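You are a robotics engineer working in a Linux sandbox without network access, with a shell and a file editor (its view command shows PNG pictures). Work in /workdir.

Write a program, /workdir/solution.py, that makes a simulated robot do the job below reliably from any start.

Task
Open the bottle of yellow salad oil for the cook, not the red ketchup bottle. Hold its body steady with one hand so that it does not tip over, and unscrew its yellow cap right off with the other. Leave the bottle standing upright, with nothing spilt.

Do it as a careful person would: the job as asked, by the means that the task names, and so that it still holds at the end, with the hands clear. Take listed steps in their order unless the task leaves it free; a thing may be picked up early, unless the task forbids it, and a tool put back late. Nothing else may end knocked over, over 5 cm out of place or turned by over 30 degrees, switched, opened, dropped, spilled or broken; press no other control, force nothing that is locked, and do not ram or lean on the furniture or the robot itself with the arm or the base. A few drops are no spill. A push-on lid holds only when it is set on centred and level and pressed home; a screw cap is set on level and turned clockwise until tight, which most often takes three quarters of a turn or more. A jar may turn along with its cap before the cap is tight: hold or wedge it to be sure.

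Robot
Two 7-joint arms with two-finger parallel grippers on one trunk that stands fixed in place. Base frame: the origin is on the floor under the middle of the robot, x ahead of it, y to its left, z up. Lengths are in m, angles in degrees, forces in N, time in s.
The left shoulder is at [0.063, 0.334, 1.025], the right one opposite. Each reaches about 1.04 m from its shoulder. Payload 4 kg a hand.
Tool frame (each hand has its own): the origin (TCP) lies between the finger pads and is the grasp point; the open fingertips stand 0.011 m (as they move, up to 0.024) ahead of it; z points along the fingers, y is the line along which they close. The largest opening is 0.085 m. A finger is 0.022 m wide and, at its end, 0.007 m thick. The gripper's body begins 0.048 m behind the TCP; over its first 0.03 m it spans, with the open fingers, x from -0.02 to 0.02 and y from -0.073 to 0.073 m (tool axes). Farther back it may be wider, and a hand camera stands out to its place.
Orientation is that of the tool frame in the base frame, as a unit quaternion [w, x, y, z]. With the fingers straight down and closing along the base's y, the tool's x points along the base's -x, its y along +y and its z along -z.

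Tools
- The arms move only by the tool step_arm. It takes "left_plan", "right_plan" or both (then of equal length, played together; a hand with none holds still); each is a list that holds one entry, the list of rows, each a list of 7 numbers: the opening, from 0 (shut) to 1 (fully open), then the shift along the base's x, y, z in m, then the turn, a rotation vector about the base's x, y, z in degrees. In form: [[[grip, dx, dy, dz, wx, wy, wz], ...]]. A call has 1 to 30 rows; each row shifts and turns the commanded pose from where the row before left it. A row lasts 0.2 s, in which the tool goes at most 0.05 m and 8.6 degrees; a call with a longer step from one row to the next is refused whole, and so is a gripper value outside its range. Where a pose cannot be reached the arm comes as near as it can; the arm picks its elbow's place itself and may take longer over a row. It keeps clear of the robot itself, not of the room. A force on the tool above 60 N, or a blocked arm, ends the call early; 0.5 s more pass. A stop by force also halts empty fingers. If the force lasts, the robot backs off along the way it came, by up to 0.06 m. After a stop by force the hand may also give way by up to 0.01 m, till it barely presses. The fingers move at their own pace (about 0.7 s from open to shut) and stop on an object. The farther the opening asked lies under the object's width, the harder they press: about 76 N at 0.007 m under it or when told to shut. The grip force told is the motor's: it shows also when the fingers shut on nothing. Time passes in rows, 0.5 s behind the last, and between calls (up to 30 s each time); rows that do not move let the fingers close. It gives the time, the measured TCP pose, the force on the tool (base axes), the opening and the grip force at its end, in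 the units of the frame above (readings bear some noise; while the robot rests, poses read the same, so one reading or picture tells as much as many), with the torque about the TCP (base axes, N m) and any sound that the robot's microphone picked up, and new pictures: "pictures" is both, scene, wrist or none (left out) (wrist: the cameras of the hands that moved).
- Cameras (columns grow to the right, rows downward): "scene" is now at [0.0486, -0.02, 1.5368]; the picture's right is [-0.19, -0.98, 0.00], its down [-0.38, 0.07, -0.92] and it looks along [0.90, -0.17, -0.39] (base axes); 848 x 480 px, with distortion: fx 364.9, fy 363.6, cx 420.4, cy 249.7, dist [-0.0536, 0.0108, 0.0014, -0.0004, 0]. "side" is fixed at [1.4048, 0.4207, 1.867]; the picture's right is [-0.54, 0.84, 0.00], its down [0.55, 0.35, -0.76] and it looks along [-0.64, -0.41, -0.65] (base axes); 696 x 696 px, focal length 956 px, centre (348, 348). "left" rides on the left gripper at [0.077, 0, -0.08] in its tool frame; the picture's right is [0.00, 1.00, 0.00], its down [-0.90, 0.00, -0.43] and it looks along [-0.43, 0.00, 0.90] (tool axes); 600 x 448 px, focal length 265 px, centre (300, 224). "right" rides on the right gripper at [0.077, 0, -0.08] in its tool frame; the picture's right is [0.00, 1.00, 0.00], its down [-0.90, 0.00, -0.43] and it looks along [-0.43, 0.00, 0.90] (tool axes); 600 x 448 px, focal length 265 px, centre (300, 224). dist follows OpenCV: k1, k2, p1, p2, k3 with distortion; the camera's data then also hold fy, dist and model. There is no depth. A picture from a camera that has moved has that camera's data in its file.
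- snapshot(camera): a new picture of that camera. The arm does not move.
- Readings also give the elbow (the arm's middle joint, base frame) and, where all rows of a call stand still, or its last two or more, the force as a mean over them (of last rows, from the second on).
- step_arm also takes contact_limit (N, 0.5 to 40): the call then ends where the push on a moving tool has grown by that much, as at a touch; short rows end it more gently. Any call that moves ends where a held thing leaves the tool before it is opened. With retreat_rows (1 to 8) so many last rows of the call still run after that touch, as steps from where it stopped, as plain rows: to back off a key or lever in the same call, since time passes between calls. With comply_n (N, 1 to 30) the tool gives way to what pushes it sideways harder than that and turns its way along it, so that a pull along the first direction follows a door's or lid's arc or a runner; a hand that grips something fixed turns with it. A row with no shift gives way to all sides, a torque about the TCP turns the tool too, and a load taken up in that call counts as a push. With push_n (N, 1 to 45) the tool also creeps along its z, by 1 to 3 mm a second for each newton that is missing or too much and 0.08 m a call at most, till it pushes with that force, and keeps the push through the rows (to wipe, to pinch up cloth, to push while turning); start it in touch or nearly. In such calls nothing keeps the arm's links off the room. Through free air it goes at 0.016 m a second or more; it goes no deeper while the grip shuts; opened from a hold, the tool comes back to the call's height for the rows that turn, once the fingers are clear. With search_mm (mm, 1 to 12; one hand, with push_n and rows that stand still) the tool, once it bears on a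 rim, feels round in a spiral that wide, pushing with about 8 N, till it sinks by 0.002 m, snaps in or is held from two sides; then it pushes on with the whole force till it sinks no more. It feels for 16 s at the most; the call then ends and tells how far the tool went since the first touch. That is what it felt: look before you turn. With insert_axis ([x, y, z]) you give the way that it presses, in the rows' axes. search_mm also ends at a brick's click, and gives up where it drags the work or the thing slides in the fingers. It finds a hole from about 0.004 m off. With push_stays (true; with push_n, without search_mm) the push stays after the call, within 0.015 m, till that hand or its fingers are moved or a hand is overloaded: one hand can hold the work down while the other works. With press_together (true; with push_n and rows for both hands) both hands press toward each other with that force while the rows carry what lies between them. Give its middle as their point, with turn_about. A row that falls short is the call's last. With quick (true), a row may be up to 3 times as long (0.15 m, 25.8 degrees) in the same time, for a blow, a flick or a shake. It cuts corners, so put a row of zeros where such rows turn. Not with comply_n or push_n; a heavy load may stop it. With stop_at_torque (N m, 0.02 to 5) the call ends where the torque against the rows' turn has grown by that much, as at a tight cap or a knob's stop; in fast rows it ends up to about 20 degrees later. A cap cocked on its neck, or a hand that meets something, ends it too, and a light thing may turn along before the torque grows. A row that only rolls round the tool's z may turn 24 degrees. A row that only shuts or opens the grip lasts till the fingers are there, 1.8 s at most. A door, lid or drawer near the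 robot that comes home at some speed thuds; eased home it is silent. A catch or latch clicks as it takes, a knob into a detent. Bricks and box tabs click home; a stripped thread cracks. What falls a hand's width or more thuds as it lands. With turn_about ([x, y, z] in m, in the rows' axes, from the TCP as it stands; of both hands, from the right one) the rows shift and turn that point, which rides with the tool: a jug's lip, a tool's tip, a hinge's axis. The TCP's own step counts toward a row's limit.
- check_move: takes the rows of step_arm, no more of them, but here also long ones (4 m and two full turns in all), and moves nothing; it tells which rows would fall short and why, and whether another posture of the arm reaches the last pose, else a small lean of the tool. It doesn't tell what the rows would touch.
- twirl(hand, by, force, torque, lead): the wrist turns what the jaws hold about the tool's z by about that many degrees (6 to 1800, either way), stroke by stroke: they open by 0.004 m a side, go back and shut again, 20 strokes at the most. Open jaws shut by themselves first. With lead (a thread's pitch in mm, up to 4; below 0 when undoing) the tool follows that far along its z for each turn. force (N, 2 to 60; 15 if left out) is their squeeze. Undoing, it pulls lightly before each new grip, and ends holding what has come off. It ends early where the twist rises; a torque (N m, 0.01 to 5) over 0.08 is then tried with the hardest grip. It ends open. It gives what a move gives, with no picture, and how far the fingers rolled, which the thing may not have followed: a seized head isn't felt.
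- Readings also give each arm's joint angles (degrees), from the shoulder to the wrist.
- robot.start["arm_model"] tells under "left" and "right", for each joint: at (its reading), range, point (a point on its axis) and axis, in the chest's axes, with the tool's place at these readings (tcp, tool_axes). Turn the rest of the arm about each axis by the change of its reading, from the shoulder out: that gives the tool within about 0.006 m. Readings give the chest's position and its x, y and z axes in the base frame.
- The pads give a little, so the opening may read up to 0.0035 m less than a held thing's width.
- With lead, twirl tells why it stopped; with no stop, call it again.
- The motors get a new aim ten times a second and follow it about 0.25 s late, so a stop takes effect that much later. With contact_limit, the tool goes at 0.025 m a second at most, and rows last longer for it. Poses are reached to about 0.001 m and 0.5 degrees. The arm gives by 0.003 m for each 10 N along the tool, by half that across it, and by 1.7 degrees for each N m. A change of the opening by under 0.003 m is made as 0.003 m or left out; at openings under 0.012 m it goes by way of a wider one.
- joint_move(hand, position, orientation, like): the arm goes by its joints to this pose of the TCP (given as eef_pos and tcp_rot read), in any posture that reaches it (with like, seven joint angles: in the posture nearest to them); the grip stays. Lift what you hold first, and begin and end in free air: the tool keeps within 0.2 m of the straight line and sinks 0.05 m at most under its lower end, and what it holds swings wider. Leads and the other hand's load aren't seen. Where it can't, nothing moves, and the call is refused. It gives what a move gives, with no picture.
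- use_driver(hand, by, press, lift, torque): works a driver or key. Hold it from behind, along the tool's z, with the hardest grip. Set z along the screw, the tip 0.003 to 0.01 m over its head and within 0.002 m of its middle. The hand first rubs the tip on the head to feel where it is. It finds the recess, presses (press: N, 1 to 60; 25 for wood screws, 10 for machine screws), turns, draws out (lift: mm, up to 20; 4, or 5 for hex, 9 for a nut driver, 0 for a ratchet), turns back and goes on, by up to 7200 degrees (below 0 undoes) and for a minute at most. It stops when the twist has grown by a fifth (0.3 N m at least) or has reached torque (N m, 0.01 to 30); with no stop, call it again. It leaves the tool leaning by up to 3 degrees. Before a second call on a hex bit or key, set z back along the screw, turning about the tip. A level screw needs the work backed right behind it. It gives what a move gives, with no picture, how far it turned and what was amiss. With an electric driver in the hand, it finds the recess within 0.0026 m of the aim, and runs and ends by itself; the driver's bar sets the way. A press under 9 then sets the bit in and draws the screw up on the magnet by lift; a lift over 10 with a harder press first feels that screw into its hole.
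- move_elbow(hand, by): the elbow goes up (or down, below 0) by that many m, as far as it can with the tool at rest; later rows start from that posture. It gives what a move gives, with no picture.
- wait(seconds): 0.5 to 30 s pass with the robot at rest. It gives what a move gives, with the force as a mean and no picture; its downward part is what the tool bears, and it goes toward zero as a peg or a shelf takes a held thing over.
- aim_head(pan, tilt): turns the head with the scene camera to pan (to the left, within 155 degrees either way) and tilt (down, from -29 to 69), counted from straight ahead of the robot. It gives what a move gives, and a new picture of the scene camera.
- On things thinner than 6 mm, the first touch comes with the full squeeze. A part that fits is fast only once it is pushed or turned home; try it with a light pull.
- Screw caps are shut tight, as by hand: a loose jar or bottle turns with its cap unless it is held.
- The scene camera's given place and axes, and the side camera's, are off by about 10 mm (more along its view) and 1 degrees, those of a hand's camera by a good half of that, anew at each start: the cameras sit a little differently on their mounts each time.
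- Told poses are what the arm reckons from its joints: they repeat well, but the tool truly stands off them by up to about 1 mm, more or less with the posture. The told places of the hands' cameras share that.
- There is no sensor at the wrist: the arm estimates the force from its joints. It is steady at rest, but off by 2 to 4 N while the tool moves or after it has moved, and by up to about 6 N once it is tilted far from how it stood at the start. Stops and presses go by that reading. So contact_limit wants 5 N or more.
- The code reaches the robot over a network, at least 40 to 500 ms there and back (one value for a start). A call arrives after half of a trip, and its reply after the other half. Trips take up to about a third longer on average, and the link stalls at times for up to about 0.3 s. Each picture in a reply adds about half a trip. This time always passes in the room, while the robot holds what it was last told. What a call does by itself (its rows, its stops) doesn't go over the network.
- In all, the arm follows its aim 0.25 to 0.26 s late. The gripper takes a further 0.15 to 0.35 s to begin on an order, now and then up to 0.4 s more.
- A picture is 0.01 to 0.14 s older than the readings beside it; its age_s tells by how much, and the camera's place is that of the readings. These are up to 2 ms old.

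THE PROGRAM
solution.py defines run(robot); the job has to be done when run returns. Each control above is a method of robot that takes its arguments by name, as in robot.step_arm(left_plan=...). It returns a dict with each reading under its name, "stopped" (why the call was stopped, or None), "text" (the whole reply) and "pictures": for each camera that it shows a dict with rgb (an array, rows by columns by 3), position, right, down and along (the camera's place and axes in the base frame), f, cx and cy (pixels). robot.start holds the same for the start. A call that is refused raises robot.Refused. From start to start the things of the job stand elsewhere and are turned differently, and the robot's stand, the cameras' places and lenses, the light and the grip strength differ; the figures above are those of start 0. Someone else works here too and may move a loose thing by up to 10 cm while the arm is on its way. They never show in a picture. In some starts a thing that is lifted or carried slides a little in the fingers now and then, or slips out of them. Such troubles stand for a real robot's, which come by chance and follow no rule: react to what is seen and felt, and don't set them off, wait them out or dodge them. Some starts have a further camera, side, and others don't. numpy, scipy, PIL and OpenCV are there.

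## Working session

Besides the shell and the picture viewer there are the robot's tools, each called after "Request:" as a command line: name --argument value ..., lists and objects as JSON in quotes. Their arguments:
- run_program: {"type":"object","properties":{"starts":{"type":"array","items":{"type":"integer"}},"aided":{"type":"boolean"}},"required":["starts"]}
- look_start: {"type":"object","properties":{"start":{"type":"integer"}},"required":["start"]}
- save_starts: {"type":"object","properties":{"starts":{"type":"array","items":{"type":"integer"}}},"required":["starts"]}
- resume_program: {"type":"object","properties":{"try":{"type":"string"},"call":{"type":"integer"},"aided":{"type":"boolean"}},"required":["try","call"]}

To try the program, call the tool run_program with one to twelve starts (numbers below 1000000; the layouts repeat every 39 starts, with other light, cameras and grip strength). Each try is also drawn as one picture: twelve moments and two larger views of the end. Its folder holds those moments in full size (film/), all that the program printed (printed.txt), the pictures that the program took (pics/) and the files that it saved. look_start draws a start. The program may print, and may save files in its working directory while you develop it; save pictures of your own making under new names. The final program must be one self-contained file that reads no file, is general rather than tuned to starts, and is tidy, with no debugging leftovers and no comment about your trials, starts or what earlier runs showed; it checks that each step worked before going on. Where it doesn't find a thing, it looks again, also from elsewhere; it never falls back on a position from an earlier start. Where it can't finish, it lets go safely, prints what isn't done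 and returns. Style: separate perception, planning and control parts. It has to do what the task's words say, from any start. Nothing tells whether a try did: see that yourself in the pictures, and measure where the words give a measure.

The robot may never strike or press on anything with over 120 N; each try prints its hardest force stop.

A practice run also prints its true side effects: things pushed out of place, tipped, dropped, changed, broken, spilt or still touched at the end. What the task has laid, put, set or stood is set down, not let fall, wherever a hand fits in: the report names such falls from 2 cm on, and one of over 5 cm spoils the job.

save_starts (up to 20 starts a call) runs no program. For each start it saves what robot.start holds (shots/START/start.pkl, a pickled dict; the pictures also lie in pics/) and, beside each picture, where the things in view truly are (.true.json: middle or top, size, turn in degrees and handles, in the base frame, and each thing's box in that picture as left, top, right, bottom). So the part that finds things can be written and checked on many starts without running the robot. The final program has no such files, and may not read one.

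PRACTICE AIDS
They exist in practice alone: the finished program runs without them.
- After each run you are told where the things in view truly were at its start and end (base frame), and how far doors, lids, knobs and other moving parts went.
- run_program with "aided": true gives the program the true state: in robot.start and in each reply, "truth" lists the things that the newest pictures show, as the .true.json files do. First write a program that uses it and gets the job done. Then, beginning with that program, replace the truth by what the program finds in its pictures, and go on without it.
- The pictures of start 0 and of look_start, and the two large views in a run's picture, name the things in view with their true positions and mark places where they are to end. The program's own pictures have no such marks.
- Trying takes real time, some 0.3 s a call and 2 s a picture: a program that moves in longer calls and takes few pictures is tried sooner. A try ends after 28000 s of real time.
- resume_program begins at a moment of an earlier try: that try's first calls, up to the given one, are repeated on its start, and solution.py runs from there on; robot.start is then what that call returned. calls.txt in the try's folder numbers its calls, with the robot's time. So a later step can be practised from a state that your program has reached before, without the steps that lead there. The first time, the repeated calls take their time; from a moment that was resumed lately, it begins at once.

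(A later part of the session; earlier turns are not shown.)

```bash
cd /workdir && cat parts/b_perc.py
```

```text
# ======================================================================================
# Perception
# ======================================================================================

class View:
    """A picture, freed of distortion and colour cast, with its pinhole camera."""

    def __init__(self, picture, mount_error=np.zeros(6)):
        self.focal = np.array([picture["f"], picture.get("fy", picture["f"])])
        self.centre = np.array([picture["cx"], picture["cy"]]) - 0.5
        self.told_position = np.array(picture["position"], float)
        self.told_axes = np.array([picture[axis] for axis in ("right", "down", "along")], float)
        self.mount(mount_error)
        rgb = np.ascontiguousarray(picture["rgb"], np.float32)
        if picture.get("dist") is not None:
            matrix = np.diag([*self.focal, 1.0])
            matrix[:2, 2] = self.centre
            rgb = cv2.undistort(rgb, matrix, np.array(picture["dist"], float))
        top, low = rgb.max(axis=2), rgb.min(axis=2)
        neutral = rgb[(top > 90) & (top < 245) & (low > 0.75 * top)]
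        cast = neutral.mean(axis=0) if len(neutral) > 500 else np.ones(3, np.float32)
        rgb = np.minimum(rgb * (cast.max() / cast), 255)
        self.grey = rgb.mean(axis=2)
        red, green, blue = np.moveaxis(cv2.GaussianBlur(rgb, (0, 0), 0.6), 2, 0)
        self.yellow = (np.minimum(red, green) - blue - 0.7 * np.abs(red - green)) / (np.maximum(red, green) + 20)
        self.red = (red - np.maximum(green, blue) - np.abs(green - blue)) / (red + 20)

    def mount(self, error):
        """Puts the camera off its told place by a shift and a rotation vector (rad) in its own axes."""
        self.position = self.told_position + error[:3] @ self.told_axes
        self.axes = Rotation.from_rotvec(error[3:]).as_matrix() @ self.told_axes

    def project(self, points):
        local = (np.asarray(points) - self.position) @ self.axes.T
        return self.centre + self.focal * local[..., :2] / np.maximum(local[..., 2:], 1e-6)

    def ray(self, pixel):
        """The direction through a pixel, scaled to a depth of 1."""
        return np.append((pixel - self.centre) / self.focal, 1.0) @ self.axes

    def read(self, image, points):
        """The image's values where these points show, and 0 outside of it."""
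        return sample(image, self.project(points))

    def shows(self, points, border=2):
        pixels = self.project(points)
        return np.all((pixels > border) & (pixels < np.array(self.grey.shape[::-1]) - 1 - border), axis=-1)


def sample(image, pixels):
    return ndimage.map_coordinates(image, [pixels[..., 1], pixels[..., 0]], order=1, output=np.float32)


def find_edges(image, pixels, normals, span):
    """Where the image falls most steeply along each normal within span pixels, and how steeply."""
    steps = np.arange(-span, span + 0.01, 0.25)
    profiles = sample(image, pixels[:, None] + steps[:, None] * normals[:, None])
    fall = -ndimage.gaussian_filter1d(profiles, 3.0, axis=1, order=1, mode="nearest") * 4
    return pixels + steps[fall.argmax(axis=1), None] * normals, fall.max(axis=1)


def strip_outline():
    """Points on the edges of both light finger strips, each with the edge's outward and own direction."""
    (inner, outer), (rear, tip) = STRIP_Y, STRIP_Z
    across, along = np.array([0.0, 1, 0]), np.array([0.0, 0, 1])
    edges = [((inner, z), -across, along) for z in np.linspace(rear + 0.002, tip - 0.002, 8)]
    edges += [((outer, z), across, along) for z in np.linspace(rear + 0.002, rear + 0.022, 5)]
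    edges += [((y, rear), -along, across) for y in np.linspace(inner + 0.001, outer - 0.001, 6)]
    one = np.array([[(FINGER_HALF_WIDTH, *place), out, run] for place, out, run in edges])
    return np.moveaxis(np.concatenate([one, one * [1, -1, 1]]), 1, 0)


def find_mount_error(picture, tcp, axes):
    """How a hand's camera sits off its told place, by the strips on the open fingers; None if unclear."""
    view = View(picture)
    light = np.log(view.grey + 15)
    points, outward, run = (part @ axes.T for part in strip_outline())
    points += tcp
    across, along = np.linspace(-0.016, 0.016, 33), np.linspace(-0.027, 0.027, 37)
    shifts = grid(across, across, along)
    moved = points - (shifts @ view.axes)[:, None]
    soft = cv2.GaussianBlur(light, (0, 0), 1.2)
    contrast = view.read(soft, moved - 0.0012 * outward) - view.read(soft, moved + 0.0012 * outward)
    error = np.append(shifts[np.tanh(contrast / 0.4).sum(axis=1).argmax()], np.zeros(3))
    spread = np.array([0.004, 0.004, 0.007, *np.radians([0.35] * 3)])
    for span in (4, 2.5):
        view.mount(error)
        pixels = view.project(points)
        normals = (view.project(points + 1e-4 * run) - pixels)[:, ::-1] * [1, -1]
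        sign = np.sign(np.sum(normals * (view.project(points + 1e-4 * outward) - pixels), axis=1))
        normals *= (sign / np.linalg.norm(normals, axis=1))[:, None]
        found, steepness = find_edges(view.grey, pixels, normals, span)

        def misfit(trial):
            view.mount(trial)
            return np.append(np.sum((view.project(points) - found) * normals, axis=1) / 0.4, trial / spread)

        fit = least_squares(misfit, error, x_scale=spread, loss="soft_l1")
        error = fit.x
    matched = (np.abs(fit.fun[:-6]) < 2) & (steepness > 1.5)
    return error if matched.mean() > 0.7 else None


FAN = circle(1.0, 16)[:, :2]
CAP_RIMS = np.concatenate([circle(CAP_RADIUS, 48) + UP * level for level in (CAP_HEIGHT / 2, -CAP_HEIGHT / 2)])


@dataclass
class Sighting:
    """A yellow blob, as its extent in a fan of directions, and where it is if it is the cap."""
    view: View
    extent: np.ndarray
    place: np.ndarray
    cap_shaped: bool = True

    def misfit(self, place):
        """In pixels. The neck's ring runs into the cap's lower side, and glare may eat its upper one."""
        trust = np.where(FAN[:, 1] > 0.2, 0.15, np.where(FAN[:, 1] < -0.2, float(self.cap_shaped), 1.0))
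        return trust * ((self.view.project(place + CAP_RIMS) @ FAN.T).max(axis=0) - self.extent)


def yellow_blobs(view):
    """Sightings of the yellow blobs that lie wholly in the view."""
    mask = cv2.morphologyEx((view.yellow > 0.15).astype(np.uint8), cv2.MORPH_OPEN, np.ones((3, 3), np.uint8))
    labels, _ = ndimage.label(mask)
    above_half = view.yellow - np.maximum(0.5 * ndimage.maximum_filter(view.yellow, 5), 0.08)
    for index, box in enumerate(ndimage.find_objects(labels), start=1):
        if any(part.start < 2 or part.stop > size - 2 for part, size in zip(box, mask.shape)):
            continue
        box = tuple(slice(part.start - 2, part.stop + 2) for part in box)
        blob = labels[box] == index
        patch = np.where(ndimage.binary_dilation(blob, iterations=2), above_half[box], -0.1)
        pixels = (np.argwhere(cv2.resize(patch, None, fx=4, fy=4) > 0)[:, ::-1] + 0.5) / 4 - 0.5
        area = len(pixels) / 16
        if area < 30:
            continue
        pixels += [box[1].start, box[0].start]
        width = np.ptp(pixels[:, 0])
        guess = view.position + view.ray(pixels.mean(axis=0)) * view.focal[0] * 2 * CAP_RADIUS / width
        sighting = Sighting(view, (pixels @ FAN.T).max(axis=0), guess)
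        fit = least_squares(sighting.misfit, guess, x_scale=0.01)
        cap_area = cv2.contourArea(cv2.convexHull(view.project(fit.x + CAP_RIMS).astype(np.float32)))
        shaped = np.abs(fit.fun).max() < 0.7 + 0.035 * width and 0.8 * cap_area < area < 1.3 * cap_area
        yield replace(sighting, place=fit.x if shaped else guess, cap_shaped=shaped)


def label_match(view, caps):
    """How well an upright oil bottle's label shows under caps at these places, up to 1."""
    facing = azimuth_of(view.position - caps[0])
    front = BOTTLE_RADIUS * heading(facing + np.linspace(-60, 60, 7))
    beside = 1.45 * BOTTLE_RADIUS * heading(facing + np.array([-90.0, 90.0]))

    def yellow_at(offsets, level):
        points = caps[:, None] + offsets + UP * (level - CAP_LEVEL)
        return np.clip(view.read(view.yellow, points) / 0.3, 0, 1).mean(axis=1)

    band = np.mean([yellow_at(front, BAND_LEVEL + step) for step in (-0.005, 0, 0.005)], axis=0)
    above, below = yellow_at(front, BAND_LEVEL + 0.025), yellow_at(front, BAND_LEVEL - 0.04)
    return band - 0.5 * (above + below + yellow_at(beside, BAND_LEVEL))


def spot_bottle(view):
    """Roughly where the oil bottle's cap is, from one view: a yellow blob over the label. Or None."""
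    best, best_match = None, 0.5
    for sighting in yellow_blobs(view):
        caps = view.position + np.linspace(0.8, 1.25, 46)[:, None] * (sighting.place - view.position)
        match = label_match(view, caps) + 0.1 * sighting.cap_shaped
        place = caps[match > match.max() - 0.05].mean(axis=0)
        if match.max() > best_match and np.linalg.norm(place - view.position) < 1.6:
            best, best_match = place, match.max()
    return best


def locate_cap(views, near):
    """The place near this one on which both views' sightings of the shut cap agree, or None."""
    blobs = [[s for s in yellow_blobs(view) if np.all(np.abs(s.place - near) < [0.25, 0.25, 0.09])] for view in views]
    best, best_misfit = None, 2.5
    for pair in itertools.product(*blobs):
        fit = least_squares(lambda place: np.concatenate([s.misfit(place) for s in pair]), pair[0].place, x_scale=0.01)
        misfit = np.sqrt(np.mean(fit.fun ** 2)) + 0.7 * sum(not s.cap_shaped for s in pair)
        if misfit < best_misfit and max(label_match(view, fit.x[None])[0] for view in views) > 0.4:
            best, best_misfit = fit.x, misfit
    return best


def track_cap(view, expected, spread):
    """The cap's place from one view and its expected place, which is sure to within spread. Or None."""
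    best, best_misfit = None, 2.5
    for sighting in yellow_blobs(view):
        fit = least_squares(lambda place: np.append(sighting.misfit(place), (place - expected) / spread),
                            expected, x_scale=0.01)
        misfit = np.sqrt(np.mean(fit.fun ** 2)) + 0.7 * (not sighting.cap_shaped)
        if misfit < best_misfit:
            best, best_misfit = fit.x, misfit
    return best


def shows_cap_at(view, place):
    """Whether a cap's closed top shows at this place; the ring that stays on the neck is open."""
    top = place + circle(0.4 * CAP_RADIUS, 8) + UP * CAP_HEIGHT / 2
    return np.mean(view.read(view.yellow, top) > 0.15) > 0.8


def shows_loose_cap(view, foot):
    """Whether a yellow blob of the cap's width lies on the counter, beside the bottle that stands at foot."""
    offsets = [sighting.place - foot for sighting in yellow_blobs(view)]
    return any(abs(offset[2]) < 0.2 * (view.position - foot)[2] and BOTTLE_RADIUS < np.hypot(*offset[:2]) < 0.6
               for offset in offsets)


SEARCH_SPAN = np.linspace(-0.6, 0.6, 241)
SEARCH_GRID = grid(SEARCH_SPAN, SEARCH_SPAN, [0.0])
SPOTS = grid([-0.09, -0.05, 0.0, 0.04], np.linspace(-0.18, 0.18, 15), [0.0])


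def ketchup_evidence(view, places):
    """Positive where a bottle that stood there would have a red base, shoulder and cap."""
    front = BOTTLE_RADIUS * heading(azimuth_of(view.position - places.mean(axis=0)) + np.linspace(-50, 50, 8))
    marks = np.concatenate([front + UP * 0.015, circle(BOTTLE_RADIUS - 0.002, 10) + UP * 0.13,
                            circle(CAP_RADIUS - 0.002, 8) + UP * 0.198])
    red = cv2.GaussianBlur(np.clip(view.red / 0.3, 0, 1), (0, 0), 2)
    return view.read(red, places[:, None] + marks).mean(axis=1) ** 2


def tub_evidence(view, places):
    """Positive where thin light lines run along the rim of a clear tub that stood there."""
    light = np.sqrt(view.grey)
    xx, xy, yy = (ndimage.gaussian_filter(light, 1.6, order=order) for order in ((0, 2), (1, 1), (2, 0)))
    strength = np.hypot(xx - yy, 2 * xy) + 0.004
    rims = places[:, None] + circle(TUB_RADIUS, 36) + UP * TUB_HEIGHT
    pixels = view.project(rims)
    run = np.roll(pixels, 1, axis=1) - np.roll(pixels, -1, axis=1)
    twice = 2 * np.arctan2(run[..., 1], run[..., 0])
    aligned = sample((xx - yy) / strength, pixels) * np.cos(twice) + sample(2 * xy / strength, pixels) * np.sin(twice)
    return np.maximum(((np.maximum(aligned, 0) ** 3 - 0.35) * view.shows(rims)).mean(axis=1), -0.05)


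def find_on_counter(evidence, enough, hand_views, head_view, foot):
    """The place on the counter round foot with the most evidence over all views, or None."""
    places = foot + SEARCH_GRID
    from_head = evidence(head_view, places).reshape(len(SEARCH_SPAN), -1)
    # The head's camera is not calibrated, so its evidence also counts for places nearby.
    from_head = 0.9 * ndimage.maximum_filter(from_head, 13) + 0.1 * from_head
    total = from_head.ravel() + sum(evidence(view, places) for view in hand_views)
    return places[total.argmax()] if total.max() > enough else None


def find_neighbours(hand_views, head_view, foot):
    """Where the ketchup bottle and the tub stand; None for one that isn't seen."""
    return (find_on_counter(ketchup_evidence, 0.6, hand_views, head_view, foot),
            find_on_counter(tub_evidence, 0.2, hand_views, head_view, foot))


def bareness(views, places):
    """The share of the ground round each place that looks like bare, light counter in some view."""
    ground = places[:, None] + np.concatenate([circle(0.02, 6), circle(0.045, 12)])
    bare = [(view.read(view.grey, ground) > 0.45 * np.percentile(view.grey, 90)) for view in views]
    return np.any(bare, axis=0).mean(axis=1)


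@dataclass
class Scene:
    """What the planner knows: where things stand on the counter, and spots to set a thing on, with their bareness."""
    cap: np.ndarray
    foot: np.ndarray
    ketchup: np.ndarray | None
    tub: np.ndarray | None
    spots: np.ndarray
    bare: np.ndarray

    def with_cap_at(self, cap):
        return replace(self, cap=cap, foot=cap - UP * CAP_LEVEL)


def read_scene(hand_views, head_view, near):
    """The scene round the shut oil bottle, or None if the hands' views don't show that."""
    cap = locate_cap(hand_views, near)
    if cap is None:
        return None
    foot = cap - UP * CAP_LEVEL
    spots = foot + SPOTS
    return Scene(cap, foot, *find_neighbours(hand_views, head_view, foot), spots, bareness(hand_views, spots))


def follow_on_counter(evidence, margin, view, place):
    """Where a thing that stood at this place is now. It stays unless the view clearly shows it elsewhere."""
    if place is None:
        return None
    places = place + SEARCH_GRID[np.linalg.norm(SEARCH_GRID, axis=1) < 0.13]
    values = evidence(view, places)
    stayed = values[np.linalg.norm(places - place, axis=1) < 0.012].max()
    return places[values.argmax()] if values.max() > stayed + margin else place


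def revise_scene(view, scene):
    """The scene as a newer view shows it, and whether all is seen to stand as before."""
    cap = track_cap(view, scene.cap, np.array([0.1, 0.1, 0.0005]))
    ketchup = follow_on_counter(ketchup_evidence, 0.3, view, scene.ketchup)
    tub = follow_on_counter(tub_evidence, 0.2, view, scene.tub)
    as_before = cap is not None and ketchup is scene.ketchup and tub is scene.tub
    if cap is not None and np.linalg.norm(cap - scene.cap) > 0.006:
        scene, as_before = scene.with_cap_at(cap), False
    return replace(scene, ketchup=ketchup, tub=tub), as_before
```

```bash
cd /workdir && cat parts/c_plan.py
```

```text
# ======================================================================================
# Planning
#
# A pose is [x, y, z, azimuth, pitch] of a hand whose fingers close level and whose camera is on top.
# A path is a list of poses joined by straight lines. Candidates lie along an array's first axis.
# ======================================================================================

BODY_LEVEL = 0.06                            # where the bottle is held, over the counter
BODY_IN_HAND = np.array([0.0, 0.0, 0.002])   # the bottle's axis, in the holding hand's tool frame
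BODY_STAND_OFF = np.array([0.0, 0.0, 0.10])
CAP_IN_HAND = np.array([-0.003, 0.0, 0.009])  # low and far out on the pads, so that they clear the neck
CAP_STAND_OFF = np.array([-0.015, 0.0, 0.07])
CAP_OPENING = 0.054                          # lets the fingers swing round the cap
CAP_LIFT = 0.03
LOOKOUTS = ((32, 0.15), (30, 0.16), (40, 0.15), (28, 0.19), (36, 0.21), (32, 0.15))   # spread and height
LEAST_GAP = 0.003
EASY, NO_WAY = 8.0, 1e4                      # costs of a path with room to spare, and of one that is barred


def tool_axes(poses):
    """The tool's x, y and z axes, as columns."""
    ahead, pitch = heading(poses[..., 3]), np.radians(poses[..., 4:])
    x, z = ahead * np.sin(pitch) + UP * np.cos(pitch), ahead * np.cos(pitch) - UP * np.sin(pitch)
    return np.stack([x, np.cross(z, x), z], axis=-1)


def pose_with(point, azimuth, pitch, in_hand=np.zeros(3)):
    """The pose in which the point lies at this place of the tool frame."""
    pose = np.stack(np.broadcast_arrays(*np.moveaxis(point, -1, 0), azimuth, pitch), axis=-1).astype(float)
    pose[..., :3] -= tool_axes(pose) @ in_hand
    return pose


def pose_of(tcp, axes):
    return pose_with(tcp, azimuth_of(axes[:, 2]), -np.degrees(np.arcsin(np.clip(axes[2, 2], -1, 1))))


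def shifted(pose, shift):
    return pose_with(pose[..., :3] + shift, pose[..., 3], pose[..., 4])


def at_height(pose, height):
    return shifted(pose, UP * (height - pose[..., 2:3]))


def paths_through(*poses):
    return np.stack(np.broadcast_arrays(*poses), axis=-2)


def subdivide(paths, steps):
    """The poses along paths, so many on each leg, without the first one."""
    legs = [np.linspace(paths[..., i, :], paths[..., i + 1, :], count + 1, axis=-2)[..., 1:, :]
            for i, count in enumerate(steps)]
    return np.concatenate(legs, axis=-2)


def in_steps(path, length, angle):
    """The poses along one path, at most this length and angle apart, without the first one."""
    legs = np.diff(path, axis=0)
    steps = np.maximum(np.linalg.norm(legs[:, :3], axis=1) / length, np.linalg.norm(legs[:, 3:], axis=1) / angle)
    return subdivide(path, np.maximum(np.ceil(steps - 1e-6), 1).astype(int))


def azimuths_to(start, end):
    """Close steps from one azimuth to another, without the first."""
    return np.linspace(start, end, max(int(np.ceil(abs(end - start) / 4.5)), 1) + 1)[1:]


# Ways from one pose to another: the share of the level and of the vertical move that is done at the
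# way's corner, and how far the hand is drawn back there.
DETOURS = np.array([(0.5, 0.5, 0), (0.5, 0.5, 0.07), (1, 0.35, 0.06), (1, 0, 0), (0, 1, 0), (0.2, 0.9, 0.05),
                    (0.8, 0.7, 0.14)])


def corner(start, end, detour):
    level, vertical, back = DETOURS[detour].T
    pose = start + (end - start) * np.stack([level, level, vertical, level, vertical], axis=-1)
    return shifted(pose, -back[:, None] * heading(pose[:, 3]))


def shortfall(values, wanted, unit):
    """A cost for each row, which grows as its values drop under the wanted one."""
    lack = (np.maximum(wanted - values, 0) / unit) ** 2
    return lack.max(axis=1) + lack.mean(axis=1)


class Arm:
    """An arm's kinematics and its rough shape, as balls."""

    def __init__(self, start, hand):
        model = start["arm_model"][hand]
        origin, chest = np.array(start["chest position"]), np.array(start["chest axes"])
        self.rest = np.array(model["at"])
        self.limits = np.array(model["range"])
        self.points = origin + np.array(model["point"]) @ chest
        self.axes = np.array(model["axis"]) @ chest
        self.axes /= np.linalg.norm(self.axes, axis=1, keepdims=True)
        self.tcp = origin + np.array(model["tcp"]) @ chest
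        self.tool = Rotation.from_matrix((np.array(model["tool_axes"]) @ chest).T).as_matrix()
        self.shoulder = self.points[1]

    def frames(self, joints):
        """For rows of joint angles: the joints' points and axes, the TCP and the tool's axes."""
        turn, shift = np.tile(np.eye(3), (len(joints), 1, 1)), np.zeros((len(joints), 3))
        points, axes = [], []
        for point, axis, angle in zip(self.points, self.axes, np.radians(joints - self.rest).T[..., None, None]):
            points.append(turn @ point + shift)
            axes.append(turn @ axis)
            skew = np.cross(np.eye(3), axis)
            turn = turn @ (np.eye(3) + np.sin(angle) * skew + (1 - np.cos(angle)) * (skew @ skew))
            shift = points[-1] - turn @ point
        return np.stack(points, axis=1), np.stack(axes, axis=1), turn @ self.tcp + shift, turn @ self.tool

    def follow(self, joints, poses, mobility=np.ones(7)):
        """The joint angles along rows of poses, by least joint motion as the robot goes, and the worst miss."""
        joints = np.tile(joints, (len(poses), 1)).astype(float)
        track, miss = [], np.zeros(len(poses))
        for pose in np.moveaxis(poses, 1, 0):
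            goal = tool_axes(pose)
            for _ in range(3):
                points, axes, tcp, tool = self.frames(joints)
                error = np.hstack([pose[:, :3] - tcp, 0.5 * np.cross(tool, goal, axis=1).sum(axis=2)])
                effect = np.concatenate([np.cross(axes, tcp[:, None] - points), axes], axis=2) * mobility[:, None]
                step = effect @ np.linalg.solve(effect.transpose(0, 2, 1) @ effect + 1e-4 * np.eye(6), error[..., None])
                joints = np.clip(joints + np.clip(np.degrees(step[..., 0]), -25, 25), *self.limits.T)
            miss = np.maximum(miss, np.linalg.norm(error * [1, 1, 1, 0.2, 0.2, 0.2], axis=1))
            track.append(joints)
        return np.stack(track, axis=1), miss

    def elbow_up_posture(self, pose):
        """Joint angles that reach the pose with the elbow on top and the wrist near the middle of its range."""
        ahead = np.array([0.0, 10, 0, 85, 0, 40, 0])
        _, _, tcp, tool = (part[0] for part in self.frames(ahead[None]))
        poses = subdivide(paths_through(pose_of(tcp, tool), pose), [16])
        return self.follow(ahead, poses[None], mobility=np.array([1, 1, 0, 1, 1, 1, 1]))[0][0, -1]

    def strain(self, tracks):
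        """A cost for rows of postures that are near the joints' ends, jump, or near a singular shoulder or wrist."""
        play = np.minimum(tracks - self.limits[:, 0], self.limits[:, 1] - tracks).min(axis=2)
        jumps = np.abs(np.diff(tracks, axis=1)).max(axis=2)
        angles = np.radians(tracks)
        regularity = np.hypot(np.sin(angles[..., [1, 5]]), np.cos(angles[..., [2, 4]])).min(axis=2)
        return shortfall(play, 22.0, 6.0) + shortfall(-jumps, -22.0, 10.0) + shortfall(regularity, 0.45, 0.12)

    def balls(self, joints, opening=MAX_OPENING):
        """Centres, for rows of joint angles, and radii. The first four balls are the finger pads."""
        half = opening / 2
        pairs = [(0, half + 0.004, 0.006, 0.012), (0, half + 0.008, -0.015, 0.012), (0, half + 0.015, -0.038, 0.018),
                 (0, 0.054, -0.063, 0.02), (0, 0.035, -0.088, 0.022), (0.06, 0.025, -0.155, 0.024)]
        singles = [(0, 0, -0.068, 0.024), (0.08, 0, -0.087, 0.024), (0.045, 0, -0.10, 0.018), (0, 0, -0.11, 0.04)]
        singles += [(0, 0, z, 0.047) for z in np.linspace(-0.15, -0.31, 5)]
        hand = np.array([(x, side * y, z, r) for x, y, z, r in pairs for side in (1, -1)] + singles)
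        points, _, tcp, tool = self.frames(joints)
        forearm = np.linspace(points[:, 5], points[:, 3], 7, axis=1)[:, 1:]
        upper_arm = np.linspace(points[:, 3], points[:, 1], 7, axis=1)[:, 1:-1]
        centres = np.hstack([tcp[:, None] + hand[:, :3] @ tool.transpose(0, 2, 1), forearm, upper_arm])
        return centres, np.concatenate([hand[:, 3], np.linspace(0.047, 0.062, 6), np.full(5, 0.055)])


def cylinder_gap(centres, foot, radius, height):
    """The distance from an upright cylinder; negative inside."""
    aside = np.linalg.norm(centres[..., :2] - foot[:2], axis=-1) - radius
    above = centres[..., 2] - foot[2] - height
    return np.hypot(np.maximum(aside, 0), np.maximum(above, 0)) + np.minimum(np.maximum(aside, above), 0)


def bottle_gap(centres, foot):
    tiers = ((BOTTLE_RADIUS, 0.15), (0.025, 0.17), (CAP_RADIUS, BOTTLE_HEIGHT))
    return np.min([cylinder_gap(centres, foot, *tier) for tier in tiers], axis=0)


def neighbour_gap(centres, scene):
    """The distance from the ketchup bottle and the tub."""
    gap = np.full(centres.shape[:-1], np.inf)
    if scene.ketchup is not None:
        gap = np.minimum(gap, bottle_gap(centres, scene.ketchup))
    if scene.tub is not None:
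        gap = np.minimum(gap, cylinder_gap(centres, scene.tub, TUB_RADIUS, TUB_HEIGHT))
    return gap


def ground_risk(scene):
    """A cost for each spot. Dark ground on the robot's side is likely to be the floor beyond the counter's edge."""
    return 8 * (1 - scene.bare) + NO_WAY * ((scene.spots[:, 0] < scene.foot[0] - 0.02) & (scene.bare < 0.9))


@dataclass
class Motion:
    hand: str
    path: np.ndarray
    cost: float
    end_joints: np.ndarray

    @property
    def possible(self):
        return self.cost < NO_WAY


class Planner:
    """Plays candidate paths through on the arms' models and takes the one with most room."""

    def __init__(self, start):
        self.arms = {hand: Arm(start, hand) for hand in HANDS}

    def lookout(self, hand, cap, spread, height):
        """A pose over the bottles' tops from which a hand sees the oil bottle and what stands round it."""
        azimuth = azimuth_of(cap) - SIDE[hand] * spread
        back = max(0.2, np.linalg.norm((cap - self.arms[hand].shoulder)[:2]) - 0.75)
        return pose_with(cap - back * heading(azimuth) + UP * height, azimuth, 40.0)

    def vantage(self, hand):
        """A pose near the robot, beside the head's line of sight, from which a hand looks over what lies ahead."""
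        place = self.arms[hand].shoulder * [1, 0.75, 1] + [0.4, 0.0, 0.23]
        return pose_with(place, -SIDE[hand] * 10.0, 32.0)

    @staticmethod
    def clear_of_bottle(scene, pose):
        """The pose drawn back along the fingers, if they are round the bottle, till they are clear of it."""
        back = BODY_STAND_OFF[2] - np.linalg.norm((pose[:3] - scene.foot)[:2])
        return shifted(pose, -max(back, 0.0) * tool_axes(pose)[:, 2])

    def bearing(self, hand, place):
        return azimuth_of(place - self.arms[hand].shoulder)

    def rank(self, hand, joints, scene, paths, steps, bias=0.0, opening=MAX_OPENING, at_bottle=()):
        """Motions along the paths, best first. On the legs at_bottle the fingers are round the oil bottle."""
        arm, poses = self.arms[hand], subdivide(paths, steps)
        track, miss = arm.follow(joints[hand], poses)
        centres, radii = arm.balls(track.reshape(-1, 7), opening)
        centres = centres.reshape(*track.shape[:2], -1, 3).astype(np.float32)
        others, other_radii = self.arms[other(hand)].balls(joints[other(hand)][None])
        other_gap = np.full(centres.shape[:3], np.inf, np.float32)
        for centre, radius in zip(others[0].astype(np.float32), other_radii):
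            other_gap = np.minimum(other_gap, np.linalg.norm(centres - centre, axis=-1) - radius)
        counter_gap = centres[..., 2] - scene.foot[2]
        counter_gap[..., :4] = np.inf
        oil_gap = bottle_gap(centres, scene.foot)
        oil_gap[:, np.isin(np.repeat(np.arange(len(steps)), steps), at_bottle)] = np.inf
        trunk_gap = cylinder_gap(centres, np.zeros(3), 0.06, 1.6)
        gaps = [(other_gap, 0.035), (trunk_gap, 0.03), (counter_gap, 0.02), (oil_gap, 0.02),
                (neighbour_gap(centres, scene), 0.035)]

        cost = bias + NO_WAY * (miss > 0.004)
        for gap, wanted in gaps:
            gap = (gap - radii).min(axis=2)
            cost = cost + shortfall(gap, wanted, 0.007) + NO_WAY * (gap.min(axis=1) < LEAST_GAP)
        # Furniture may stand at the sides, so the arm stays in the lane from the shoulders to the bottle.
        ahead = np.clip(centres[..., 0] / scene.foot[0], 0, 1) ** 2
        lane_gap = 0.47 - 0.22 * ahead - np.abs(centres[..., 1] - ahead * scene.foot[1]) - radii
        cost += shortfall(lane_gap.min(axis=2), 0.0, 0.02)
        cost += arm.strain(track)
        return [Motion(hand, paths[i], float(cost[i]), track[i, -1]) for i in np.argsort(cost)]

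    def retreat(self, hand, joints, scene, start):
        """The way back up to a lookout, or nearer to the robot if the other arm is there: start, corner, end."""
        spread, share, aside, detours = grid([22, 32, 45], [0, 0.4, 1], [0, 0.1], np.arange(len(DETOURS))).T
        lookouts = self.lookout(hand, scene.cap, spread, 0.15)
        ends = lookouts + share[:, None] * (self.vantage(hand) - lookouts)
        corners = shifted(corner(start, ends, detours.astype(int)), np.outer(aside, [0, SIDE[hand], 0]))
        bias = ((spread - 32) / 15) ** 2 + 2 * share + 5 * aside + 0.05 * detours
        return self.rank(hand, joints, scene, paths_through(start, corners, ends), [8, 8], bias)[0]

    def holds(self, hand, joints, scene, start):
        """Ways to the bottle's body: start, corner, stand-off, grip."""
        swing, pitch, detours = grid(np.arange(-50, 51, 10), [8, 18], np.arange(len(DETOURS))).T
        body, azimuth = scene.foot + UP * BODY_LEVEL, self.bearing(hand, scene.foot) + swing
        stand_off = pose_with(body, azimuth, pitch, BODY_STAND_OFF)
        grip = pose_with(body, azimuth, pitch, BODY_IN_HAND)
        paths = paths_through(start, corner(start, stand_off, detours), stand_off, grip)
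        bias = ((azimuth - azimuth_of(body)) / 60) ** 2 + (swing / 60) ** 2 + 0.05 * detours
        return self.rank(hand, joints, scene, paths, [7, 7, 4], bias, at_bottle=[2])

    def strokes(self, hand, joints, scene, start):
        """The way to the cap and a stroke round it: start, stand-off, the stroke's first and last pose."""
        swing, sweep, pitch = grid(np.arange(-30, 31, 10), [24, 36, 48, 60], [12, 18, 24, 30, 36, 44]).T
        first = self.bearing(hand, scene.cap) + swing - sweep / 2
        paths = paths_through(start, pose_with(scene.cap, first, pitch, CAP_STAND_OFF),
                              pose_with(scene.cap, first, pitch, CAP_IN_HAND),
                              pose_with(scene.cap, first + sweep, pitch, CAP_IN_HAND))
        bias = (60 / sweep) ** 2 + ((pitch - 33) / 12) ** 2 + (swing / 60) ** 2
        return self.rank(hand, joints, scene, paths, [8, 2, 10], bias, CAP_OPENING, at_bottle=[1, 2])[0]

    def hold(self, joints, scene, poses):
        """The hold, by either hand, that costs least together with the strokes it leaves to the other. Or None."""
        best, least = None, np.inf
        for hand in HANDS:
            by_grip = {}
            for motion in self.holds(hand, joints, scene, poses[hand]):
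                by_grip.setdefault(round(motion.path[-1, 3] / 20), motion)
            for motion in [motion for motion in by_grip.values() if motion.possible][:3]:
                strokes = self.strokes(other(hand), {**joints, hand: motion.end_joints}, scene, poses[other(hand)])
                cost = motion.cost + min(strokes.cost, NO_WAY)
                if cost < least:
                    best, least = motion, cost
        return best

    def fetch(self, hand, joints, scene, start):
        """The held bottle's way to a spot that both arms reach: start, just off the counter, over the spot, on it."""
        shifts = (scene.spots - scene.foot) * [1, 1, 0]
        lifted = shifted(start, UP * 0.006)
        paths = paths_through(start, lifted, shifted(lifted, shifts), shifted(start, shifts))
        reach = np.stack([np.linalg.norm((scene.spots - arm.shoulder)[:, :2], axis=1) for arm in self.arms.values()])
        gap = neighbour_gap(np.linspace(scene.foot, scene.spots, 9, axis=1)[:, 1:], scene) - BOTTLE_RADIUS
        bias = shortfall(-reach.T, -0.95, 0.015) + shortfall(gap[:, -1:], 0.12, 0.02) + ground_risk(scene)
        bias += np.sum((shifts / 0.06) ** 2, axis=1) + NO_WAY * (gap.min(axis=1) < 0.012)
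        return self.rank(hand, joints, scene, paths, [1, 6, 1], bias, at_bottle=[0, 1, 2])[0]

    def set_down(self, hand, joints, scene, start):
        """The way of the loose cap to a spot on the counter: start, over the spot, on it."""
        beside = np.flatnonzero(np.abs(scene.spots[:, 1] - scene.foot[1]) > 0.09)
        index, swing = grid(beside, np.arange(-30, 31, 15)).T
        spots = scene.spots[index]
        down = pose_with(spots + UP * CAP_HEIGHT * 0.75, self.bearing(hand, scene.foot) + swing,
                         max(start[4], 26.0), CAP_IN_HAND)
        over = at_height(down, start[2])
        offset = spots - scene.foot
        bias = np.sum((offset[:, :2] / [0.035, 0.15]) ** 2, axis=1) + (swing / 40) ** 2 + ground_risk(scene)[index]
        return self.rank(hand, joints, scene, paths_through(start, over, down), [8, 8], bias, CAP_OPENING)[0]
```

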